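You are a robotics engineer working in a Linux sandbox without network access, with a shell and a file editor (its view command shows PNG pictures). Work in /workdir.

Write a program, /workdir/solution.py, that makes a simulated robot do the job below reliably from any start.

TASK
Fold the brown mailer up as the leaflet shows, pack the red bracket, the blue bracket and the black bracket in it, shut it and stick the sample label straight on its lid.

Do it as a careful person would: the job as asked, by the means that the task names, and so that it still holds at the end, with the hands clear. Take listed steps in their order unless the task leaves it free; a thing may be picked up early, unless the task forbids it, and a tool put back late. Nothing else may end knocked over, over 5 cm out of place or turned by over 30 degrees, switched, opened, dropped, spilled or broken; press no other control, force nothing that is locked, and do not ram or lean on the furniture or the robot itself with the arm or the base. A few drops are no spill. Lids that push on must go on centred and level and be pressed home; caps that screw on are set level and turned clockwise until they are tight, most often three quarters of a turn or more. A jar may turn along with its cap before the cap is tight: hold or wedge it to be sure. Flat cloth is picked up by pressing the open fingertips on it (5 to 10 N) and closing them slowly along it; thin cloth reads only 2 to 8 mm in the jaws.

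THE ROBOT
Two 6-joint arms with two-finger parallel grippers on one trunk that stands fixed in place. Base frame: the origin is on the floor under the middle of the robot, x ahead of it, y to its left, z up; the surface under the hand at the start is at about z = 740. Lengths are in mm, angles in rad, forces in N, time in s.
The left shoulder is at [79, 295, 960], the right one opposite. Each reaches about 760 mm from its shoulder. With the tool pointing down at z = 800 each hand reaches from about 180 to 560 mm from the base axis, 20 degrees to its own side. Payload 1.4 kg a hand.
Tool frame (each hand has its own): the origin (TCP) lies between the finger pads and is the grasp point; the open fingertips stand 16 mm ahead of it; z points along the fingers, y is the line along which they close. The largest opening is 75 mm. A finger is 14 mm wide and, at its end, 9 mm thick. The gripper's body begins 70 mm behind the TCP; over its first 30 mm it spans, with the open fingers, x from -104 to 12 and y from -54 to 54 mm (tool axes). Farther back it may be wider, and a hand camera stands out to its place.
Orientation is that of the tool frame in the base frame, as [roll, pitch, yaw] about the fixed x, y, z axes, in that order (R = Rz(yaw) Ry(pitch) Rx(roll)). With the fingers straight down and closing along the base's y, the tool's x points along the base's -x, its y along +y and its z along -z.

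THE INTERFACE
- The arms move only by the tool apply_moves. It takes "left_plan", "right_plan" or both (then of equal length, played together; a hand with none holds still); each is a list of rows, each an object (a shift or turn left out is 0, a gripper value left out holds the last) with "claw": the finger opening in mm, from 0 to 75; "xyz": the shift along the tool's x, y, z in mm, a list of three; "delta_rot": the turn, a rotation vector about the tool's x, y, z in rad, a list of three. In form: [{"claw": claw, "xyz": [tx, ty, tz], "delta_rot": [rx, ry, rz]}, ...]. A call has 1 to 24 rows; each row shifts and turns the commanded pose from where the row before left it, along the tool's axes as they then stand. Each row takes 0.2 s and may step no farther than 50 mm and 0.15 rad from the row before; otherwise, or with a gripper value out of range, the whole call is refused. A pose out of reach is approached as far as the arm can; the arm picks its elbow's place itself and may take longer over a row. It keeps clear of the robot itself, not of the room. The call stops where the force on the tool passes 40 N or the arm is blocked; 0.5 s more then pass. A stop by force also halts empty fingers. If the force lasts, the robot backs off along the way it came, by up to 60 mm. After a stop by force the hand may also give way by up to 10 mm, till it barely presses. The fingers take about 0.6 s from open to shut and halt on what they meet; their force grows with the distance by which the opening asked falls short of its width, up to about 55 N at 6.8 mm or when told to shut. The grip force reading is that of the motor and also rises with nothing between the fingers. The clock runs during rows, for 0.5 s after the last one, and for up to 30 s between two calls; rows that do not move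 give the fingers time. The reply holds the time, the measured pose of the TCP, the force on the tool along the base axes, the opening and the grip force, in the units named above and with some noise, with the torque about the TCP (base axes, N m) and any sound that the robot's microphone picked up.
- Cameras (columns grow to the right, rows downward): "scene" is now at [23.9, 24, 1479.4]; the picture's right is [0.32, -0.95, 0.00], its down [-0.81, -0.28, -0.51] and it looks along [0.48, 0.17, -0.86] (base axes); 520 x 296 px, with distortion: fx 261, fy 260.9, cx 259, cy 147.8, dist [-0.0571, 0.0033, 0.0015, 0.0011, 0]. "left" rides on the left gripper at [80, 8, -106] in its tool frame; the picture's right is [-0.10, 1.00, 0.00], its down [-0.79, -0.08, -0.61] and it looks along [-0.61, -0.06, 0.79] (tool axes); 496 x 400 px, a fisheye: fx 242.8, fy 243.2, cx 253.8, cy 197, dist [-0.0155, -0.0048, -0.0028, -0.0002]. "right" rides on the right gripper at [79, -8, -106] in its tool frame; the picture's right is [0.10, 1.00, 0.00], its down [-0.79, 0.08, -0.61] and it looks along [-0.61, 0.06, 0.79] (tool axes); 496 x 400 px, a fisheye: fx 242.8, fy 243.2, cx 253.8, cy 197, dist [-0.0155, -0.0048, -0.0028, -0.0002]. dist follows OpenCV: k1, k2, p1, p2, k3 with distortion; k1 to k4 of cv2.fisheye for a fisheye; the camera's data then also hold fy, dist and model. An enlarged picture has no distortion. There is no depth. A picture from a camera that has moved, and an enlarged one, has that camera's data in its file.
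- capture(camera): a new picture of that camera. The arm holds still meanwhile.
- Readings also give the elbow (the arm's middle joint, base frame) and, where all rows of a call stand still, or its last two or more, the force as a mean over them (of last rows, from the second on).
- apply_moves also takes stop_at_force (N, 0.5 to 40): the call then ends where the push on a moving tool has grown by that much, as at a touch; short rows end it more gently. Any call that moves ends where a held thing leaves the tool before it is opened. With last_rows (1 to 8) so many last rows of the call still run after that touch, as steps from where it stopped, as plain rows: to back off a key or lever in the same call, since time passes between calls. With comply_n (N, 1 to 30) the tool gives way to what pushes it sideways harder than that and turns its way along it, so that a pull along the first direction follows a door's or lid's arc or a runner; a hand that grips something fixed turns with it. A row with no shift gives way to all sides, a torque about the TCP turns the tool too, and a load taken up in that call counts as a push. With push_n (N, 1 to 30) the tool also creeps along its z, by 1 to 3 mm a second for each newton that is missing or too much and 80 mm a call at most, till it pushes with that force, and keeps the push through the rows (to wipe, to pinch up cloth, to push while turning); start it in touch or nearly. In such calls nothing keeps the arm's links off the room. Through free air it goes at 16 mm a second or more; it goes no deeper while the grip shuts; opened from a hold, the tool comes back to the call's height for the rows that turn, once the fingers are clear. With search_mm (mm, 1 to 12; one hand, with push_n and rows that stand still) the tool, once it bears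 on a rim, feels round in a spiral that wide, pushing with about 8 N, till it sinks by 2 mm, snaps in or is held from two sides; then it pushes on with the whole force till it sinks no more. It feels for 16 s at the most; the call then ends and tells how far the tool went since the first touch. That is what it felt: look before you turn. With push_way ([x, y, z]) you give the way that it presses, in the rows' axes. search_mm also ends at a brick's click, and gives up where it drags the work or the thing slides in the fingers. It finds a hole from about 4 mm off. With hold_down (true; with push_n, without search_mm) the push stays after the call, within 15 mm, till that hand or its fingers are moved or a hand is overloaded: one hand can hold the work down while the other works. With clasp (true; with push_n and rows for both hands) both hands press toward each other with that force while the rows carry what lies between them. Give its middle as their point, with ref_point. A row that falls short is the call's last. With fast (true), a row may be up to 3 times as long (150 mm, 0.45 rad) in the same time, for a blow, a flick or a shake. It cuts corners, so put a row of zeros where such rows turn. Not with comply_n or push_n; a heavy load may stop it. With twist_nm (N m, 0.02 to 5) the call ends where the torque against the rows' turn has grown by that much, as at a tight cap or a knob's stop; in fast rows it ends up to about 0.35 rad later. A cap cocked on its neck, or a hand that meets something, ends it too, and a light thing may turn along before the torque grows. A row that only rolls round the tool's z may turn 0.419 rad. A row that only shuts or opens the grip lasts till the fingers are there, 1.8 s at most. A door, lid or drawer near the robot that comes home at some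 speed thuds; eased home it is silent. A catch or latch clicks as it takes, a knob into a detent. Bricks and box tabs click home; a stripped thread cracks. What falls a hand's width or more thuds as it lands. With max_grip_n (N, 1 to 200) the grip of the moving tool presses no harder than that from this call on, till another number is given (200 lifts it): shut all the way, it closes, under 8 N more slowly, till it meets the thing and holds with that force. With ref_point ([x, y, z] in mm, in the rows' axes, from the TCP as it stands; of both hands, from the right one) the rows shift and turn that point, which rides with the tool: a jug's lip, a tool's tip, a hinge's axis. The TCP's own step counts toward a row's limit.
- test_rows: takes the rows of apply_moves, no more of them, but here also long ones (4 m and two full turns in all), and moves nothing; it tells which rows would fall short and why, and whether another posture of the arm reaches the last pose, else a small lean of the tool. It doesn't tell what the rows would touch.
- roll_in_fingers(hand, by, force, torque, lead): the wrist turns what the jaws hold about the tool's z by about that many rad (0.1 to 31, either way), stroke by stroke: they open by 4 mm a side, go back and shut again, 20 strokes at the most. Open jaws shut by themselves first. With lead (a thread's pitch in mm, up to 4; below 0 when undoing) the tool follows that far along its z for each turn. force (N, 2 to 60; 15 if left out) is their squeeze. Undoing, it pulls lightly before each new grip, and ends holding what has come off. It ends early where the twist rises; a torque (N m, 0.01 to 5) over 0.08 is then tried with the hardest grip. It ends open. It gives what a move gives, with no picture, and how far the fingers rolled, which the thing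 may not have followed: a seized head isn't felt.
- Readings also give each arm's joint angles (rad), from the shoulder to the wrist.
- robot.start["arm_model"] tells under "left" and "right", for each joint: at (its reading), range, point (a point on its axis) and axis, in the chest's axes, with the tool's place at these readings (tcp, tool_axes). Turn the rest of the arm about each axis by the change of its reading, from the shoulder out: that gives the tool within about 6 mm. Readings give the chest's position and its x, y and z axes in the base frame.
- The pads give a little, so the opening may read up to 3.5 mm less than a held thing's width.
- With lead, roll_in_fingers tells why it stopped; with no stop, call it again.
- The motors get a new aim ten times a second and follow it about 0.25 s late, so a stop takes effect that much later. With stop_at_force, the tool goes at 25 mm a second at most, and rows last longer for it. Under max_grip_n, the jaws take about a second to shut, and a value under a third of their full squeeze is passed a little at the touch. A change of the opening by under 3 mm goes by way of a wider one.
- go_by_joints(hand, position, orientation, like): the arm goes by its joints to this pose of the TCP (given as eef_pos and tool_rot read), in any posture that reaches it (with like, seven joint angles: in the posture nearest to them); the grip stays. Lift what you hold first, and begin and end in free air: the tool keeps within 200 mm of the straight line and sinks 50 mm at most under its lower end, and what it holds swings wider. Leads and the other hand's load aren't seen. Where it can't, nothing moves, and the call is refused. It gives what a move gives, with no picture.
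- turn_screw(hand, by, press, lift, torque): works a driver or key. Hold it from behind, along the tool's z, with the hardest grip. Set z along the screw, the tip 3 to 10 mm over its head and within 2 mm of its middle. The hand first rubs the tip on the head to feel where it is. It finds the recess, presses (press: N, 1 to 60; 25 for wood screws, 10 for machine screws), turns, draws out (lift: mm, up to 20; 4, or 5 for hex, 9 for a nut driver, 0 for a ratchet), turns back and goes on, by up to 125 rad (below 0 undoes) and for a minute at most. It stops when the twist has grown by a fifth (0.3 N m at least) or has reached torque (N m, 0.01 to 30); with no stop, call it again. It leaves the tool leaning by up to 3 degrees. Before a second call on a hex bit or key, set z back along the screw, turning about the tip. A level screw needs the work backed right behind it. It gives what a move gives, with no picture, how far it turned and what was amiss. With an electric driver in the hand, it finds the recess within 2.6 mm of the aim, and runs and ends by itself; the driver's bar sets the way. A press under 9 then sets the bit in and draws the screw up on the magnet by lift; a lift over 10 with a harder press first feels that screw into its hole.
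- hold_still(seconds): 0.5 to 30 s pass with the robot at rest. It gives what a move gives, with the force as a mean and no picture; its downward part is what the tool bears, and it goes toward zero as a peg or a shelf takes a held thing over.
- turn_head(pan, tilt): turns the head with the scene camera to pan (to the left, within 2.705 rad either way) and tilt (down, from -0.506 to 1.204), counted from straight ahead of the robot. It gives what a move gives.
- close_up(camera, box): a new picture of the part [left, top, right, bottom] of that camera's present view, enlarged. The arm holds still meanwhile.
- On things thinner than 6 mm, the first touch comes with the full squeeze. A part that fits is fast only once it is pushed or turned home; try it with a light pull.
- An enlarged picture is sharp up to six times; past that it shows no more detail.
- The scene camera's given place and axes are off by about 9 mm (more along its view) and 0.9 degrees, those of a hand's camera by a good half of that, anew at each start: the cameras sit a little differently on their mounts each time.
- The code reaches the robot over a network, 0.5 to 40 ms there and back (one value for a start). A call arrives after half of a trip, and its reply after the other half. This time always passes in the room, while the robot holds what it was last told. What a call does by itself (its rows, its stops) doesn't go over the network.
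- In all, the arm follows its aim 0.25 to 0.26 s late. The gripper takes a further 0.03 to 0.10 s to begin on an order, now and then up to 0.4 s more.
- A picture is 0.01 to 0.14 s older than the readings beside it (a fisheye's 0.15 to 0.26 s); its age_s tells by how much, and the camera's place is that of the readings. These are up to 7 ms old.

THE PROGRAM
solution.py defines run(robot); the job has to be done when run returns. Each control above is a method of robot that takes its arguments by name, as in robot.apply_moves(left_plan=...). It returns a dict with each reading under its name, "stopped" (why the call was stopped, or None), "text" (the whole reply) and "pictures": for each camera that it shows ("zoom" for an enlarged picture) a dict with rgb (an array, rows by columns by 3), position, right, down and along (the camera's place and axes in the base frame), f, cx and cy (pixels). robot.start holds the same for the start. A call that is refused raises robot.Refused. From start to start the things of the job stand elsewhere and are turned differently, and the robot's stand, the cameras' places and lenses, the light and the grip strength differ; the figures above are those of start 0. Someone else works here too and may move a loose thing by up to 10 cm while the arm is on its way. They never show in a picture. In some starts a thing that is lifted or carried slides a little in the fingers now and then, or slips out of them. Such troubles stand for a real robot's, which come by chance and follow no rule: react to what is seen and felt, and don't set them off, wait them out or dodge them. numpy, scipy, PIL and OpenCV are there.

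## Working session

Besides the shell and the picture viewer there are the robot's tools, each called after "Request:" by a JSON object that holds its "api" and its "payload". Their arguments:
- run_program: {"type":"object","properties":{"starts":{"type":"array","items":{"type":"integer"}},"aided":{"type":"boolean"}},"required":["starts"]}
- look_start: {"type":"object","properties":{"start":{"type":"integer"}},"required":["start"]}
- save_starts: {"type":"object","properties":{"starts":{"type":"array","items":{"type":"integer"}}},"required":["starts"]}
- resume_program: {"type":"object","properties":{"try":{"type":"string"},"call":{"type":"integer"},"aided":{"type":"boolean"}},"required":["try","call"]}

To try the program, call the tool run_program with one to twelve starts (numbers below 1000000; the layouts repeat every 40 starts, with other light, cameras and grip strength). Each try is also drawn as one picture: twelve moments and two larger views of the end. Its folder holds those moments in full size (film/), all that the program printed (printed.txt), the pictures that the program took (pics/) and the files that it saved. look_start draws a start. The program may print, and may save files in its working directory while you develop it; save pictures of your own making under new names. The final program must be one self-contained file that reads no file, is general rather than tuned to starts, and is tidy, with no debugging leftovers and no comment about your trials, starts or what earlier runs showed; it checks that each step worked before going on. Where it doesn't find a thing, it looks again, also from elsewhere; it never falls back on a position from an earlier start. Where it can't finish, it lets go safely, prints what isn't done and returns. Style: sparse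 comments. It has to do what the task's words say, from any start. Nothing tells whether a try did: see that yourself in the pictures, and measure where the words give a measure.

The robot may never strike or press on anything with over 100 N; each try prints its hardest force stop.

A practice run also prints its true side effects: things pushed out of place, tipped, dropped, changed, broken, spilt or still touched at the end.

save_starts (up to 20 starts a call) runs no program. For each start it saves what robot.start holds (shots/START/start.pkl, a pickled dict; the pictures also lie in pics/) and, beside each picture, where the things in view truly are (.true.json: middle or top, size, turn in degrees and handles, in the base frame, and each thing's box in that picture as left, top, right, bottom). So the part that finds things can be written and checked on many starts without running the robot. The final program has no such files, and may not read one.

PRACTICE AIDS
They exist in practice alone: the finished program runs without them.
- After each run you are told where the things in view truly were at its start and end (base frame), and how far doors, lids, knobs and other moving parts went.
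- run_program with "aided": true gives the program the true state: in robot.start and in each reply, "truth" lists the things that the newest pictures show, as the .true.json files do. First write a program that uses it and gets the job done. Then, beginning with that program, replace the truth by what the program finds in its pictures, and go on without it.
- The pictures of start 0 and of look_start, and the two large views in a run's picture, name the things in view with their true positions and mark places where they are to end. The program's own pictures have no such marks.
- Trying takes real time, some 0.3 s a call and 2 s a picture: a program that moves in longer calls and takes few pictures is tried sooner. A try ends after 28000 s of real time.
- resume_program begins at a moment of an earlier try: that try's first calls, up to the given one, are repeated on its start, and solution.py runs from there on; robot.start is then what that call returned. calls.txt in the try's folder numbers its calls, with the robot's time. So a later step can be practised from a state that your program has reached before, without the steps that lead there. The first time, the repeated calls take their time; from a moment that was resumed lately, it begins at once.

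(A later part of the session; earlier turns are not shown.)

```bash
cd /workdir && cat src/h_find.py; sed -n 80,147p src/d_see.py; grep -n "def " src/e_cal.py src/i_fit.py; cat exp/off.py
```

```text
# ---------------------------------------------------------------- finding the loose things and the clutter

FEEDER_TOP = TABLE + 75
BRACKETS = ("red", "blue", "black")
FEEDER = (-60, 60), (-18, 102), (-75, 2)


class Plan:
    """A view as it falls on a level plane."""

    def __init__(self, view, z, cell, xs=(150, 900), ys=(-600, 750)):
        self.view, self.z, self.cell = view, z, cell
        self.grid = plan_grid(z, cell, xs, ys)
        self.uv = view.px(self.grid)

    def of(self, mask):
        return np.nan_to_num(sample(mask.astype(np.float32), self.uv)) > 0.5

    def disc(self, size):
        return cv2.getStructuringElement(cv2.MORPH_ELLIPSE, (int(size / self.cell) | 1,) * 2)

    def blobs(self, mask, close=0, trim=0):
        """The points of each patch of a mask, with gaps closed and thin parts trimmed."""
        mask = cv2.morphologyEx(mask.astype(np.uint8), cv2.MORPH_CLOSE, self.disc(close))
        count, parts = cv2.connectedComponents(cv2.morphologyEx(mask, cv2.MORPH_OPEN, self.disc(trim)))
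        return [self.grid[parts == k] for k in range(1, count)]

    def area(self, points):
        return len(points) * self.cell ** 2

    def shadow(self, solids):
        """The cells that convex solids hide from the camera."""
        eye, mask = self.view.cam[:3, 3], np.zeros(self.grid.shape[:2], np.uint8)
        for corners in solids:
            cast = eye + (corners - eye) * ((eye[2] - self.z) / np.maximum(eye[2] - corners[:, 2:], 20))
            cells = (cast - self.grid[0, 0])[:, 1::-1] / self.cell
            cv2.fillConvexPoly(mask, cv2.convexHull(np.rint(cells * 8).astype(np.int32)), 1, shift=3)
        return mask > 0


def around(point, half):
    return [(p - half, p + half) for p in point[:2]]


def find_bench(view):
    """The bench's edges, and what stands along its back and to the right."""
    bench, plan = Bench(), Plan(view, TABLE, 4)
    green = plan.of((view.green > 0.55) & (view.green < 1.6) & (view.light > 0.55))
    xs, ys = plan.grid[:, 0, 0], plan.grid[0, :, 1]
    bench.front = xs[np.argmax(green[:, np.abs(ys - 150) < 300].mean(1) > 0.3)] + 4
    left = ys[np.flatnonzero(green[(xs > bench.front) & (xs < bench.front + 450)].mean(0) > 0.25)[-1]]
    here, tall = np.eye(4), (600, 1600)
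    bench.put("left wall", here, (-500, 1500), (left, 1500), tall)
    bench.put("back wall", here, (bench.front + 640, 1500), (-1500, 1500), tall)
    band = (plan.grid[..., 0] > bench.front + 420) & (plan.grid[..., 0] < bench.front + 620) & (plan.grid[..., 1] < left)
    for k, foot in enumerate(plan.blobs(plan.of(view.white) & band, 130, 30)):
        if plan.area(foot) > 9000:
            x = foot[:, 0].min()
            y = foot[foot[:, 0] < x + 60, 1]
            bench.put("leaflet %d" % k, here, (x - 2, 1500), (y.min() - 10, y.max() + 5), (600, TABLE + 310))
    trays = [b for b in plan.blobs(plan.of(view.bluish), 0, 0) if plan.area(b) > 9000]
    if trays:
        (x0, y0, _), (x1, y1, _) = trays[0].min(0), trays[0].max(0)
        bench.put("tray", here, (x0 - 5, x1), (y0, y1 + 6), (600, TABLE + 42))
        bench.put("fixtures", here, (bench.front, x1 + 60), (-1500, y0 - 15), (600, TABLE + 70))
    return bench


def find_label(view, z=FEEDER_TOP, near=None):
    """Poses of the label-sized white patches at that height, their y along their length and away from the robot."""
    plan = Plan(view, z, 2.5) if near is None else Plan(view, z, 0.7, *around(near, 130))
    found = []
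    for blob in plan.blobs(plan.of(view.white), 14, 22):
        (x, y), sides, angle = cv2.minAreaRect(blob[:, :2].astype(np.float32))
        misfit = np.abs(np.sort(sides) - (60, 80)).max()
        if misfit < 12 and plan.area(blob) > 0.75 * np.prod(sides):
            yaw = wrap(rad(angle + 90 * (sides[0] > sides[1])) + np.pi / 2, np.pi) - np.pi / 2
            found.append((misfit, flat(x, y, yaw, z)))
    return [pose for _, pose in sorted(found, key=lambda f: f[0])]


def on_feeder(view, label):
    """The label's pose with its y toward the feeder, or None if it lies on none."""
    for pose in (label, label @ flat(0, 0, np.pi, 0)):
        top = sample(view.green, view.px(at(pose, cuboid((-42, -21, 0, 21, 42), (56, 70, 84), [0]))))
        light = sample(view.light, view.px(at(pose, cuboid((-42, 0, 42), (56, 84), [0]))))
        if np.nanmedian(top) < 0.5 and np.nanmedian(light) < 0.85:
            return pose
    return None


def axis_pose(points):
    middle = points.mean(0)
    along = np.linalg.eigh(np.cov(points[:, :2].T))[1][:, 1]
    return flat(*middle[:2], np.arctan2(along[1], along[0]) - np.pi / 2)


def hue(view, colour):
    return {"red": (view.red > 0.9) & (view.blue > -0.25), "blue": view.bluish, "black": view.black}[colour]


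def find_bracket(view, colour, hidden, near=None, floor=TABLE):
    """A bracket's rough pose, or None. What is seen against the hidden solids doesn't count."""
    z = floor + 18
    plan = Plan(view, z, 2) if near is None else Plan(view, z, 1.5, *around(near, 170))
    ground = ((view.green > 0.5) | (view.card > 0.6)) & (view.light > 0.2)
    ring = tipped(Z, np.arange(0, 360, 15))[:, 0] * (34, 54, 0)
    blobs = [b for b in plan.blobs(plan.of(hue(view, colour)) & ~plan.shadow(hidden), 9, 7)
             if 500 < plan.area(b) < 5600 and np.ptp(b, axis=0).max() < 130
             and np.nan_to_num(sample(ground * 1.0, view.px(at(shifted(axis_pose(b), Z * (z - TABLE)), ring)))).mean() > 0.4]
    if not blobs:
        return None
    blob = max(blobs, key=len) if near is None else min(blobs, key=lambda b: np.linalg.norm(b.mean(0) - near) / len(b))
    return shifted(axis_pose(blob), Z * (floor - TABLE))


def drawn(view, solids):
    mask = np.zeros(view.light.shape, np.uint8)
    for corners in solids:
        corners = corners[at(inv(view.cam), corners)[:, 2] > 10]
        if len(corners) > 2:
            cv2.fillConvexPoly(mask, cv2.convexHull(np.clip(view.px(corners), -3000, 3000).astype(np.int32)), 1)
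    return mask


def fit_bracket(views, colour, rough, hidden):
    """Matches a bracket's silhouette, standing or lying. Gives its pose, whether it lies, and the share of it seen."""
    windows = []
    for view in views:
        corner = np.clip(view.px(rough[:3, 3] + Z * 18), -999, 999).astype(int) - 110
        own = hue(view, colour) & (drawn(view, hidden) == 0)
        ground = (((view.green > 0.5) & ~view.bluish) | ((view.card > 0.6) & (view.red < 0.8))) & (view.light > 0.3)
        vote = (np.float32(own) - (ground & ~own)) * (drawn(view, view.robot) == 0)
        vote = cv2.warpAffine(vote, np.c_[np.eye(2), -corner], (220, 220))
        windows.append((view, corner, vote))

    def votes(poses, shape):
        total = np.zeros((len(poses), 2))
        for view, corner, vote in windows:
            pixels_ = np.int32(8 * np.clip(view.px(spread(poses[:, None], shape)) - corner, -999, 999))
            for k, solids in enumerate(pixels_):
                mask = np.zeros(vote.shape, np.uint8)
                for solid in solids:
                    cv2.fillConvexPoly(mask, cv2.convexHull(solid), 1, shift=3)
                total[k] += cv2.sumElems(vote * mask)[0], cv2.countNonZero(mask)
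        return total

    fits, grid = [], options(*[range(-2, 3)] * 3)
    for lies, turn in ((False, 0), (True, 0), (True, np.pi)):
        pose = rough @ flat(0, 0, turn, 0)
        for x, y, yaw in np.multiply.outer((6, 2.5, 1), grid):
            poses = pose @ stack(tipped(Z, yaw * 2), xyz(x, y * 1.5, 0))
            gain, area = votes(poses, BRACKET[lies]).T
            k = np.argmax(gain - 0.1 * area - 0.5 * np.hypot(x, y))
            pose = poses[k]
        fits.append(((gain[k] - 0.1 * area[k]) * (0.93 if lies else 1), pose, lies, gain[k] / max(area[k], 1)))
    return max(fits, key=lambda fit: fit[0])[1:]
            best = score[k], grid[k], yaw
    score, p, yaw = best
    return flat(p[0], p[1], yaw) @ frame(p=(0, -middle[1], 0)), score


def card_edges(view, uv, normal, reach):
    """How far along each normal the card gives way to the bench, or nan."""
    s = np.arange(-reach - 3, reach + 3.1, 0.5)
    line = uv[:, None] + s[:, None] * normal[:, None]
    red, card = sample(view.red, line), sample(view.card, line)
    green, light = sample(view.green, line), sample(view.light, line)
    inner, outer = slice(0, -13), slice(13, None)
    middle = (red[:, inner] + red[:, outer]) / 2
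    here, ahead = red[:, 6:-7], red[:, 7:-6]
    ok = ((here > middle) & (ahead <= middle) & (card[:, inner] > 0.6) & (green[:, outer] > 0.6)
          & (light[:, inner] > 0.45) & (light[:, outer] > 0.45))
    where = np.where(ok, s[6:-7] + 0.5 * (here - middle) / np.maximum(here - ahead, 1e-6), np.inf)
    found = where[np.arange(len(uv)), np.abs(where).argmin(1)]
    return np.where(np.isfinite(found), found, np.nan)


def image_normals(view, cam, points, tangents, outward):
    uv = project(view.pic, cam, points)
    t = unit(project(view.pic, cam, points + tangents) - uv + 1e-9)
    n = np.c_[t[:, 1], -t[:, 0]]
    return uv, n * np.sign(((project(view.pic, cam, points + outward) - uv) * n).sum(1))[:, None]


def sight_blank(view, blank, reaches=(24, 14, 7, 4, 3)):
    """Matches the flat blank's outline: its points, their outward normals, their pixels and the normals there."""
    points, outward = edge_points(OUTLINE)
    start = inv(blank) @ view.cam
    facing = ((start[:3, 3] - points) * outward).sum(1) > 0
    points[:, 2] = np.where(facing, MID, CARD)
    x = np.zeros(6)
    for reach in reaches:
        uv, n = image_normals(view, start @ nudge(x), points, np.cross(Z, outward), outward)
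        d = card_edges(view, uv, n, reach)
        ok = np.isfinite(d)
        if ok.sum() < 60:
            return None
        seen = uv[ok] + n[ok] * d[ok, None]

        def misfit(x):
            off = ((project(view.pic, start @ nudge(x), points[ok]) - seen) * n[ok]).sum(1)
            return np.r_[off, x[:3] / 40, x[3:] / 0.2]

        fit = least_squares(misfit, x, loss="soft_l1", f_scale=reach / 8, x_scale=[1, 1, 1, .004, .004, .004])
        x = fit.x
    if np.median(np.abs(fit.fun)) > 0.9:
        return None
    return {"points": points[ok], "seen": seen, "normal": n[ok], "cam": start @ nudge(x), "pic": view.pic}


def find_tip(pic, light, guess):
    """The topmost point of the dark finger near a guessed pixel."""
    u0, v0 = int(guess[0]) - 24, int(guess[1]) - 24
    patch = cv2.resize(light[v0:v0 + 64, u0:u0 + 48], None, fx=4, fy=4, interpolation=cv2.INTER_CUBIC)
    level = (np.percentile(patch, 8) + np.median(patch[:64])) / 2
    _, parts = cv2.connectedComponents((patch < level).astype(np.uint8))
    roots = parts[-1][parts[-1] > 0]
    if not len(roots):
        return None
    v, u = np.nonzero(parts == np.bincount(roots).argmax())
    top = v <= v.min() + 4
    if v.min() == 0 or np.ptp(u[top]) > 28:
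        return None
    return vec(u0 + (u[top].mean() + 0.5) / 4 - 0.5, v0 + v.min() / 4 - 0.5)
src/e_cal.py:9:def survey_poses(arm, eye, bench, blank, count):
src/e_cal.py:39:def adjust(rig, placings):
src/e_cal.py:43:    def add(key, values):
src/e_cal.py:54:    def edge_term(k, blank, sight, key):
src/e_cal.py:59:        def term(x):
src/e_cal.py:71:    def tip_term(hand, tip, seen):
src/e_cal.py:74:        def term(x):
src/e_cal.py:109:def zoom_box(rig, points, pad=6):
src/e_cal.py:116:def sight_from_head(rig, blank):
src/i_fit.py:10:def cut_rims():
src/i_fit.py:30:def all_frames(box):
src/i_fit.py:38:def in_sight(frames, points, eye):
src/i_fit.py:55:    def __init__(self, view, box):
src/i_fit.py:67:    def read(self, spots):
src/i_fit.py:72:    def cover(self, frames):
src/i_fit.py:84:    def rims(self, frames, folds, shifts=(0,)):
src/i_fit.py:109:    def score(self, frames, folds):
src/i_fit.py:116:def score(sights, box):
src/i_fit.py:121:def surprise(box, prior, doubt):
src/i_fit.py:125:def scan(sights, box, name, prior, doubt):
src/i_fit.py:127:    def ranked(trials):
src/i_fit.py:143:def refine(sights, box, prior, doubt, reaches):
src/i_fit.py:185:def locate(sights, box, steps):
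src/i_fit.py:197:def lost(tally):
src/i_fit.py:202:def handle(name):
src/i_fit.py:206:def match(sights, prior, doubt, reach):
import glob,base64,zlib,types,pickle,time
for _p in sorted(glob.glob('/workdir/src/[a-y]_*.py')): exec(open(_p).read())
np.set_printoptions(suppress=True,linewidth=200,precision=2)
LAY=pickle.load(open('/workdir/tmp/lay.pkl','rb')); EDGE=pickle.load(open('/workdir/tmp/edge.pkl','rb'))
def layout(n,brackets=False):
    rig=Rig(types.SimpleNamespace(start=pickle.load(open('/workdir/shots/%d/start.pkl'%n,'rb'))))
    L,E=LAY[n],EDGE[n]; P=lambda t,z=TABLE: flat(*t['centre'][:2],rad(t['yaw']),z)
    b=Bench(); b.front=E['front']; lab=P(L['sample label'],815)
    b.put('feeder',lab,(-60,60),(-18,102),(-75,2)); b.put('label',lab,(-32,32),(-42,40),(-8,8))
    t=E['tray']; b.put('tray',np.eye(4),t[:2],t[2:],(700,782))
    b.put('wall',np.eye(4),(0,1200),(t[3]+850,1500),(600,1600)); b.put('leaflet',np.eye(4),(b.front+425,1500),(-900,900),(600,1600))
    B={c:P(L[c+' bracket']) for c in ('red','blue','black')}
    if brackets:
        for c,p in B.items(): b.put(c,p,(-12,12),(-33,33),(0,36))
    return rig,b,Box(P(L['brown mailer'])),B,lab
def pz(T): return '(%3.0f %4.0f %4.0f)'%(*T[:2,3],np.degrees(yaw_of(T)))
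exec(open('/workdir/exp/dev.py').read())
def load(p): return undump(open(p,'rb').read(),None)
def sheet(ims,cols,scale=1,name='tmp/m.png'):
    h=max(i.shape[0] for i in ims); w=max(i.shape[1] for i in ims); o=np.zeros((h*-(-len(ims)//cols),w*cols,3),np.uint8)
    for k,i in enumerate(ims): o[k//cols*h:k//cols*h+i.shape[0],k%cols*w:k%cols*w+i.shape[1]]=i
    cv2.imwrite('/workdir/'+name,cv2.resize(o[...,::-1],None,fx=scale,fy=scale,interpolation=cv2.INTER_AREA))
def asview(g,pic,cam='scene'):
    e=g.eyes[cam]; v=View(e.corrected(pic),camera_pose(pic)@nudge(e.error),e.tone); v.raw=pic; v.camera=cam; return v
def why(rig,b,w,steps=None,top=3,mate=None):
    steps=steps or w.steps; arm=rig[w.hand]; out={}
    for poses,claw,cloud,touched,_ in steps:
        q=arm.solve(poses); bl=balls(arm,poses); hp=spread(poses,hand_points(claw))
        d={'reach':reach(arm,poses),'trunk':(trunk_gap(bl)-RADII).min(1),'own':elbow_room(poses,claw,cloud,touched)}
        for n in b.blocks:
            if n in w.but: continue
            o=Bench(); o.blocks={n:b.blocks[n]}; d[n]=np.minimum(o.distance(hp,4),np.nan_to_num(o.distance(np.nan_to_num(bl[:,LINKS]),RADII[LINKS]+4)))
        if mate is not None: d['mate']=apart(bl,mate)-22
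        for k,v in d.items(): out[k]=np.minimum(out.get(k,99),np.nan_to_num(v,nan=-99))
    tot=np.min(list(out.values()),0)
    print('   reachable',(out['reach']>0).sum(),'of',len(tot))
    for k in np.argsort(-tot)[:top]:
        p=steps[min(1,len(steps)-1)][0][k]
        print('   ',k,{n:int(v[k]) for n,v in out.items() if v[k]<10},'z',p[:3,2].round(2),'x',p[:3,0].round(2))
exec(open('/workdir/exp/aid.py').read().split('_look=Watch.look')[0])
def obs(run):
    out=[]
    with open('/workdir/runs/%s/obs.pkl'%run,'rb') as f:
        while True:
            try: out.append(pickle.load(f))
            except EOFError: return out
def mkview(d):
    pic=dict(d['pic'],rgb=cv2.imdecode(np.frombuffer(d['png'],np.uint8),1)[...,::-1].copy()); v=View(pic,d['cam'],d['tone']); v.robot=d['robot']; v.camera=d['camera']; v.truth=d['truth']; return v
```

```bash
cd /workdir && sed -n 1,38p src/e_cal.py; sed -n 105,119p src/e_cal.py; sed -n 48,227p src/i_fit.py; sed -n 298,306p src/n_job.py; cat sub.py; cat tmp/t2.py | head -30
```

```text
# ---------------------------------------------------------------- calibration against the flat blank

TIPS = np.array([[6.2, -39.0, 16.0], [6.2, 39.0, 16.0]])
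EYE_SPREAD = vec(4, 4, 8, .008, .008, .008, .01, 1, 1)


def survey_poses(arm, eye, bench, blank, count):
    """Well spread postures from which the hand's camera sees the blank."""
    target = at(blank, (0, 50, 0))
    bearing = np.arctan2(*(target - arm.points[0])[1::-1])
    found = []
    for roll in rad(np.arange(-100, 101, 25)):
        for pitch in rad([-10, 10, 30, 50]):
            for lean in rad([-25, 0, 25]):
                for aside in (-0.25, 0.25):
                    r = rot(Z * bearing) @ rot(-Y * pitch) @ rot(X * lean) @ rot(Z * roll) @ DOWN
                    ray = r @ eye.nominal[:3, :3] @ unit([aside, -0.3, 1])
                    if ray[2] > -0.55:
                        continue
                    place = target + ray * 265 / ray[2] - r @ eye.nominal[:3, 3]
                    pose = frame(r, place)
                    wrist = at(pose, (-44, 0, -150))
                    if not (880 < place[2] < 1000 and -60 < arm.side * wrist[1] + 150 < 540 and place[0] < 560):
                        continue
                    q = arm.solve(pose)
                    if arm.margin(q) > 0.12 and bench.distance(at(pose, hand_points(75))[None])[0] > 45 \
                            and leeway(arm, bench, pose[None], 75)[0] > 12:
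                        found.append((pose, q))
    chosen = []
    while found and len(chosen) < count:
        apart = [min([np.linalg.norm((q - c) * [2, 1.5, 1.5, 1.5, 1.5, 0.7]) for _, c in chosen], default=-abs(q[5]))
                 for _, q in found]
        chosen.append(found.pop(int(np.argmax(apart))))
    return [pose for pose, q in sorted(chosen, key=lambda c: c[1][5])]


    misfit = max(np.median(np.abs(term(x))) for term, keys in terms if len(keys) > 1)
    return [blank @ flat(*x[index[k]], 0) for k, (blank, _) in enumerate(placings)], misfit


def zoom_box(rig, points, pad=6):
    """The part of the scene picture that holds these points."""
    eye = rig.eyes["scene"]
    uv = project(eye.corrected(eye.pic), camera_pose(eye.pic) @ nudge(eye.error), points)
    return np.r_[np.maximum(uv.min(0) - pad, 0), np.minimum(uv.max(0) + pad, (519, 295))]


def sight_from_head(rig, blank):
    view = rig.look("scene", zoom_box(rig, at(blank, np.c_[OUTLINE, 0 * OUTLINE[:, 0]]), 12))
    sight = sight_blank(view, blank)
    return [dict(sight, pic=view.raw, camera="scene")] if sight else []
        clear[n[hit], m[hit]] = False
    return clear


class Sight:
    """A view made ready for matching shapes of the mailer against it."""

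    def __init__(self, view, box):
        self.view, self.eye = view, view.cam[:3, 3]
        self.scale = view.pic["f"] / np.linalg.norm(box.pose[:3, 3] - self.eye)
        hidden = drawn(view, view.robot)
        card = np.clip((view.card - 0.35) / 0.45, 0, 1) * (view.red < 0.9) * (view.light > 0.12 + 0.33 * hidden)
        bench = (view.green > 0.5) & (view.light > 0.25) & ~view.bluish
        robot = (hidden > 0) | (view.white & (cv2.dilate(hidden, np.ones((91, 91), np.uint8)) > 0))
        other_things = ~bench & (card < 0.4) & (robot | (view.light < 0.45) | view.bluish | (view.red >= 0.9))
        known = 1 - cv2.morphologyEx(np.float32(other_things), cv2.MORPH_OPEN, np.ones((5, 5)))
        self.layers = np.dstack([card, np.log(view.light + 0.15), cv2.erode(known, np.ones((3, 3)))]).astype(np.float32)
        self.vote = cv2.resize(np.float32((2 * card - 1) * ~other_things), None, fx=0.5, fy=0.5, interpolation=cv2.INTER_AREA)

    def read(self, spots):
        count = spots.size // 2
        spots = np.resize(np.float32(spots), (count // 1000 + 1, 1000, 2))
        return cv2.remap(self.layers, spots, None, cv2.INTER_LINEAR).reshape(-1, 3)[:count]

    def cover(self, frames):
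        """How much more card than bench each of the shapes covers, roughly in square millimetres."""
        areas = []
        rims = [np.int32(np.clip(self.view.px(spread(frames[:, k], panel.rim)), -999, 1999) * 4 - 2)
                for k, panel in enumerate(PANELS.values())]
        for polygons in zip(*rims):
            mask = np.zeros(self.vote.shape, np.uint8)
            for polygon in polygons:
                cv2.fillPoly(mask, [polygon], 1, shift=3)
            areas.append(4 * cv2.sumElems(self.vote * mask)[0])
        return np.array(areas) / self.scale / max(self.scale, 1)

    def rims(self, frames, folds, shifts=(0,)):
        """For the stretches of rim in sight: how well the picture bears them out when shifted outward by some pixels."""
        r = frames[:, RIM_PART, :3]
        points = (r[..., :3] @ RIM_POINT[..., None])[..., 0] + r[..., 3]
        n, m = np.nonzero(in_sight(frames, points, self.eye) & ((RIM_HINGE == 0) | (folds[:, RIM_HINGE] > 35)))
        points, axes = points[n, m], RIM_AXES[m] @ r[n, m, :, :3].swapaxes(1, 2)
        uv, along, out, up = np.moveaxis(self.view.px(points[:, None] + axes), 1, 0)
        along, out, up = along - uv, out - uv, up - uv
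        normal = unit(along[:, ::-1] * (1, -1) + 1e-9)
        normal *= np.sign(dot(normal, out) + 1e-9)[:, None]
        band = MID * np.abs(dot(normal, up))[:, None]
        across = np.concatenate([band * k + d + shifts for k, d in ((-1, -1.6), (0, 0), (1, -1.2), (1, 1.2))], 1)
        spots = (uv[:, None, None] + across[:, None, :, None] * normal[:, None, None]
                 + (along * np.linalg.norm(RIM_HALF[m], axis=1)[:, None])[:, None, None] * np.linspace(-0.8, 0.8, 5)[:, None, None])
        card, light, known = self.read(spots).reshape(len(n), 5, 4, len(shifts), 3).mean(1).transpose(3, 1, 0, 2)
        cut = ((RIM_HINGE[m] == 0) & (dot(axes[:, 2], unit(self.eye - points)) > 0.15))[:, None]
        outline = card[2] - card[3]
        dashes = (np.minimum(light[0], light[3]) - light[1]) / 0.2 * cut
        step = np.abs(light[2] - light[3]) / 0.3
        on_card = np.clip(np.maximum(dashes, np.minimum(step, 0.6)), 0, 1) * np.minimum(card[0], card[3])
        support = np.maximum(outline, on_card) * (known.min(0) > 0.6)
        slope = (dot(normal[:, None], np.stack([out, up], 1))[..., None] * axes[:, 2:]).sum(1)
        length = np.linalg.norm(along, axis=1) * 2 * np.linalg.norm(RIM_HALF[m], axis=1)
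        return n, m, points, slope, length, support, known.min(0) > 0.6

    def score(self, frames, folds):
        """How well each shape matches, roughly in square millimetres."""
        n, _, _, _, length, support, known = self.rims(frames, folds, vec(-1.2, 0, 1.2))
        edges = np.bincount(n, length * (support.max(1, initial=0) - 0.3) * known.all(1), len(frames))
        return self.cover(frames) + 8 * edges / max(self.scale, 1)


def score(sights, box):
    frames, folds = all_frames(box)
    return sum(sight.score(frames, folds) for sight in sights)


def surprise(box, prior, doubt):
    return sum(250 * np.log1p(((box.angles[name] - prior.angles[name]) / max(doubt[name], 6)) ** 2) for name in CREASES)


def scan(sights, box, name, prior, doubt):
    """Tries a crease through its range; a side flap is tried as a whole."""
    def ranked(trials):
        boxes = box.bent(dict(zip(names, trials.T)))
        return trials[np.argsort(surprise(boxes, prior, doubt) - score(sights, boxes))]

    names = chain(name) if name.endswith("outer") else [name]
    known = vec(*[[b.angles[k] for k in names] for b in (box, prior)])
    if len(names) > 1:
        outer, slope = options(range(0, 97, 8), range(0, 181, 15))
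        top = np.minimum(slope, np.maximum(slope / 2 - 10, 40))
        trials = ranked(np.r_[known, np.c_[outer, top, slope - top]])[:6]
        trials = np.r_[trials, trials.repeat(14, 0) + np.random.default_rng(0).normal(size=(84, 3)) * (3.5, 6, 6)]
    else:
        trials = np.r_[known, np.arange(-16, 175 if name.endswith(("ear", "wing")) else 115, 4.0)[:, None]]
    return box.bent(dict(zip(names, ranked(trials)[0])))


def refine(sights, box, prior, doubt, reaches):
    """Draws the rims onto the edges near them. Also gives each fold's remaining doubt, and how much of each
    panel's rim has been found and missed (mm)."""
    count = 3 + len(CREASES)
    slack = np.r_[25, 25, 0.2, rad([doubt[name] for name in CREASES]),
                  np.concatenate([np.repeat((0.4, 0.001) if s.view.camera == "scene" else (1.2, 0.005), 3) for s in sights])]
    for reach in reaches:
        frames, folds = all_frames(box)
        shifts, rows, offsets, weights = np.arange(-reach, reach + 0.1, 0.5), [], [], []
        tally = np.zeros((2, len(PARTS)))
        for k, sight in enumerate(sights):
            _, m, points, slope, length, support, known = sight.rims(frames, folds, shifts)
            liking = support * (1 - 0.3 * (shifts / reach) ** 2)
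            best = liking.max(1, initial=0)
            peak = np.maximum(liking - 0.8 * best[:, None], 0) * (np.abs(shifts - shifts[liking.argmax(1), None]) < 2.1)
            scale = np.linalg.norm(slope, axis=1)
            row = np.zeros((len(m), len(slack)))
            row[:, :2], row[:, 2] = slope[:, :2], np.cross(points - box.pose[:3, 3], slope)[:, 2]
            row[:, 3:count] = HANGS[RIM_PART[m]] * dot(np.cross(points[:, None] - frames[0, 1:, :3, 3], slope[:, None]),
                                                       -frames[0, 1:, :3, 1])
            row[:, count + 6 * k:][:, :6] = np.c_[slope, np.cross(points - sight.eye, slope)]
            noise = np.hypot(0.7, 0.7 * scale)
            rows.append(row / noise[:, None])
            offsets.append(peak @ shifts / (peak.sum(1) + 1e-9) / noise)
            weights.append(np.clip((best - 0.3) / 0.5, 0, 1) * np.minimum(length / 10, 1))
            for j, share in enumerate((best > 0.45, (best < 0.25) & known.all(1))):
                tally[j] += np.bincount(RIM_PART[m], share * length / np.maximum(scale, 1), len(PARTS))
        rows, offsets, weights = np.concatenate(rows) * slack, np.concatenate(offsets), np.concatenate(weights)
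        away = np.r_[(box.pose - prior.pose)[:2, 3], wrap(yaw_of(box.pose) - yaw_of(prior.pose)),
                     rad([box.angles[name] - prior.angles[name] for name in CREASES]), np.zeros(len(slack) - count)] / slack
        x = np.zeros(len(slack))
        for spread_ in (reach, reach / 2, 1.2, 1.2):
            w, pull = weights / (1 + ((offsets - rows @ x) / spread_) ** 2), 1 / (1 + ((away + x) / 3) ** 2)
            normal = rows.T * w @ rows + np.diag(pull)
            x = np.linalg.solve(normal, rows.T * w @ offsets - pull * away)
        x = x * slack
        box = Box(shifted(box.pose @ flat(0, 0, x[2], 0), (*x[:2], 0)),
                  {name: box.angles[name] + d for name, d in zip(CREASES, np.degrees(x[3:]))})
    left = np.degrees(np.sqrt(np.diag(np.linalg.inv(normal))) * slack)[3:count]
    return box, dict(zip(CREASES, left)), dict(zip(PARTS, tally.T))


def locate(sights, box, steps):
    """Slides and turns the mailer to where it covers most card, on ever finer grids."""
    middle = frame(p=at(inv(box.pose), box.cloud().mean(0)) * (1, 1, 0))
    for step, count in steps:
        x, y, yaw = options(*[range(-n, n + 1) for n in (count, count, min(count, 3))]) * step
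        poses = box.pose @ middle @ stack(tipped(Z, yaw * 0.45), xyz(x, y, 0)) @ inv(middle)
        frames = all_frames(box.moved(poses))[0]
        covered = sum(sight.cover(frames) for sight in sights)
        box = box.moved(poses[np.argmax(covered - 2 * distances(poses, box.pose))])
    return box


def lost(tally):
    found, missed = np.sum(list(tally.values()), 0)
    return (missed + 20) / (found + missed + 20)


def handle(name):
    return name.replace("top", "outer").replace("inner", "outer")


def match(sights, prior, doubt, reach):
    """The mailer's shape near a guess. Pose and creases are searched where in doubt or where the pictures disagree."""
    wanted = {handle(name) for name in CREASES if doubt[name] > 7}
    steps = (28, reach), (14, 2), (6, 2), (3, 1)
    box, left, tally = refine(sights, prior, prior, doubt, (7, 4))
    for again in range(3):
        if lost(tally) > 0.1 and again < 2:
            moved = locate(sights, box if again else prior, steps[again:])
            rival = refine(sights, moved, prior.moved(moved.pose), doubt, (7, 4))
            if score(sights, rival[0]) > score(sights, box):
                (box, left, tally), prior = rival, prior.moved(moved.pose)
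        wanted |= {handle(name) for name in CREASES if tally[name][1] > max(20, 0.5 * tally[name][0]) and doubt[name] > 1.5}
        before = box
        for name in [name for name in CREASES if name in wanted]:
            box = scan(sights, box, name, prior, doubt)
        jumped = {name for name in CREASES if abs(box.angles[name] - before.angles[name]) > 5}
        doubt = dict(doubt, **{name: max(doubt[name], 20) for name in jumped})
        box, left, tally = refine(sights, box, prior, doubt, (4, 3))
        if not jumped:
            break
        wanted = set()
    return box, left, tally
                    bench = self.bench.without(*set(self.brackets) - {colour})
                    if (self.rate(bench, works, place[None], -8)[0] < min(more, 9) - 1
                            or (footing(bench, self.box, path) < np.minimum(footing(bare, self.box, path), 8)).any()):
                        self.shelve(colour)
        return place

    def make_room(self, work, wishes=(), enough=99):
        """Slides the mailer to where the work has room, unless it has enough here. Tells which hand is to lead."""
        place = self.box.pose
def sub(p,a,b,n=1):
    p=p if '/' in p else __import__('glob').glob('/workdir/src/%s_*.py'%p)[0]
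    s=open(p).read(); assert s.count(a)==n,(p,a[:60],s.count(a)); open(p,'w').write(s.replace(a,b))
exec(open('/workdir/exp/off.py').read())
import sys
def mkjob(n,brackets=False):
    rig,b,box,B,lab=layout(n,brackets); j=Job.__new__(Job); j.rig,j.bench,j.box,j.label=rig,b,box,lab; j.brackets=B if brackets else {}; j.doubt={}
    j.packed, j.locked, j.shunned, j.labelled = [], [], [], False; j.tabs=dict.fromkeys(SIDES,0)
    for h in HANDS:
        a=rig[h]; a.q=a.solve(home_pose(a)); a.command=a.fk(a.q); a.forget()
    return j
if __name__=='__main__':
  for n in map(int,sys.argv[1:]):
    j=mkjob(n); t=time.time(); s='%2d e%d '%(n,j.bench.front); R=lambda w,p: j.rate(j.bench,[w],p[None],-12)[0]
    j.box=j.box.bent({'front':25}); f,bk=front_work(j.box),back_work(j.box); p=j.find_place([f],[bk]); s+='F%s %.0f %.0f'%(pz(p),R(f,p),R(bk,p))
    j.box=Box(p,{'front':52}); w=sweeping(j.box,'left'); m=j.postures(w); pin=j.choose([wall_pin(j.box,'right')],m); w2=j.choose([sweeping(j.box,'left')],j.postures(pin) if 0 else balls(j.rig['right'],np.r_[[pin.legs[1][0]],told(j.rig['right'],pin.legs[1][0][None],-18*Z[None])[0]]))
    s+=' [%.0f %.0f]'%(pin.room,w2.room)
    j.box=Box(p,{'front':84}); bk=back_work(j.box); p=j.find_place([bk]); s+=' B%s %.0f'%(pz(p),R(bk,p))
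    j.box=Box(p,{'front':84,'back':84}); ws=[side_work(j.box,[x]) for x in SIDES]; p=j.find_place([side_work(j.box,list(SIDES))],ws); s+=' S%s %.0f %.0f'%(pz(p),R(ws[0],p),R(ws[1],p))
    print(s,'%.0fs'%(time.time()-t),flush=True)
```

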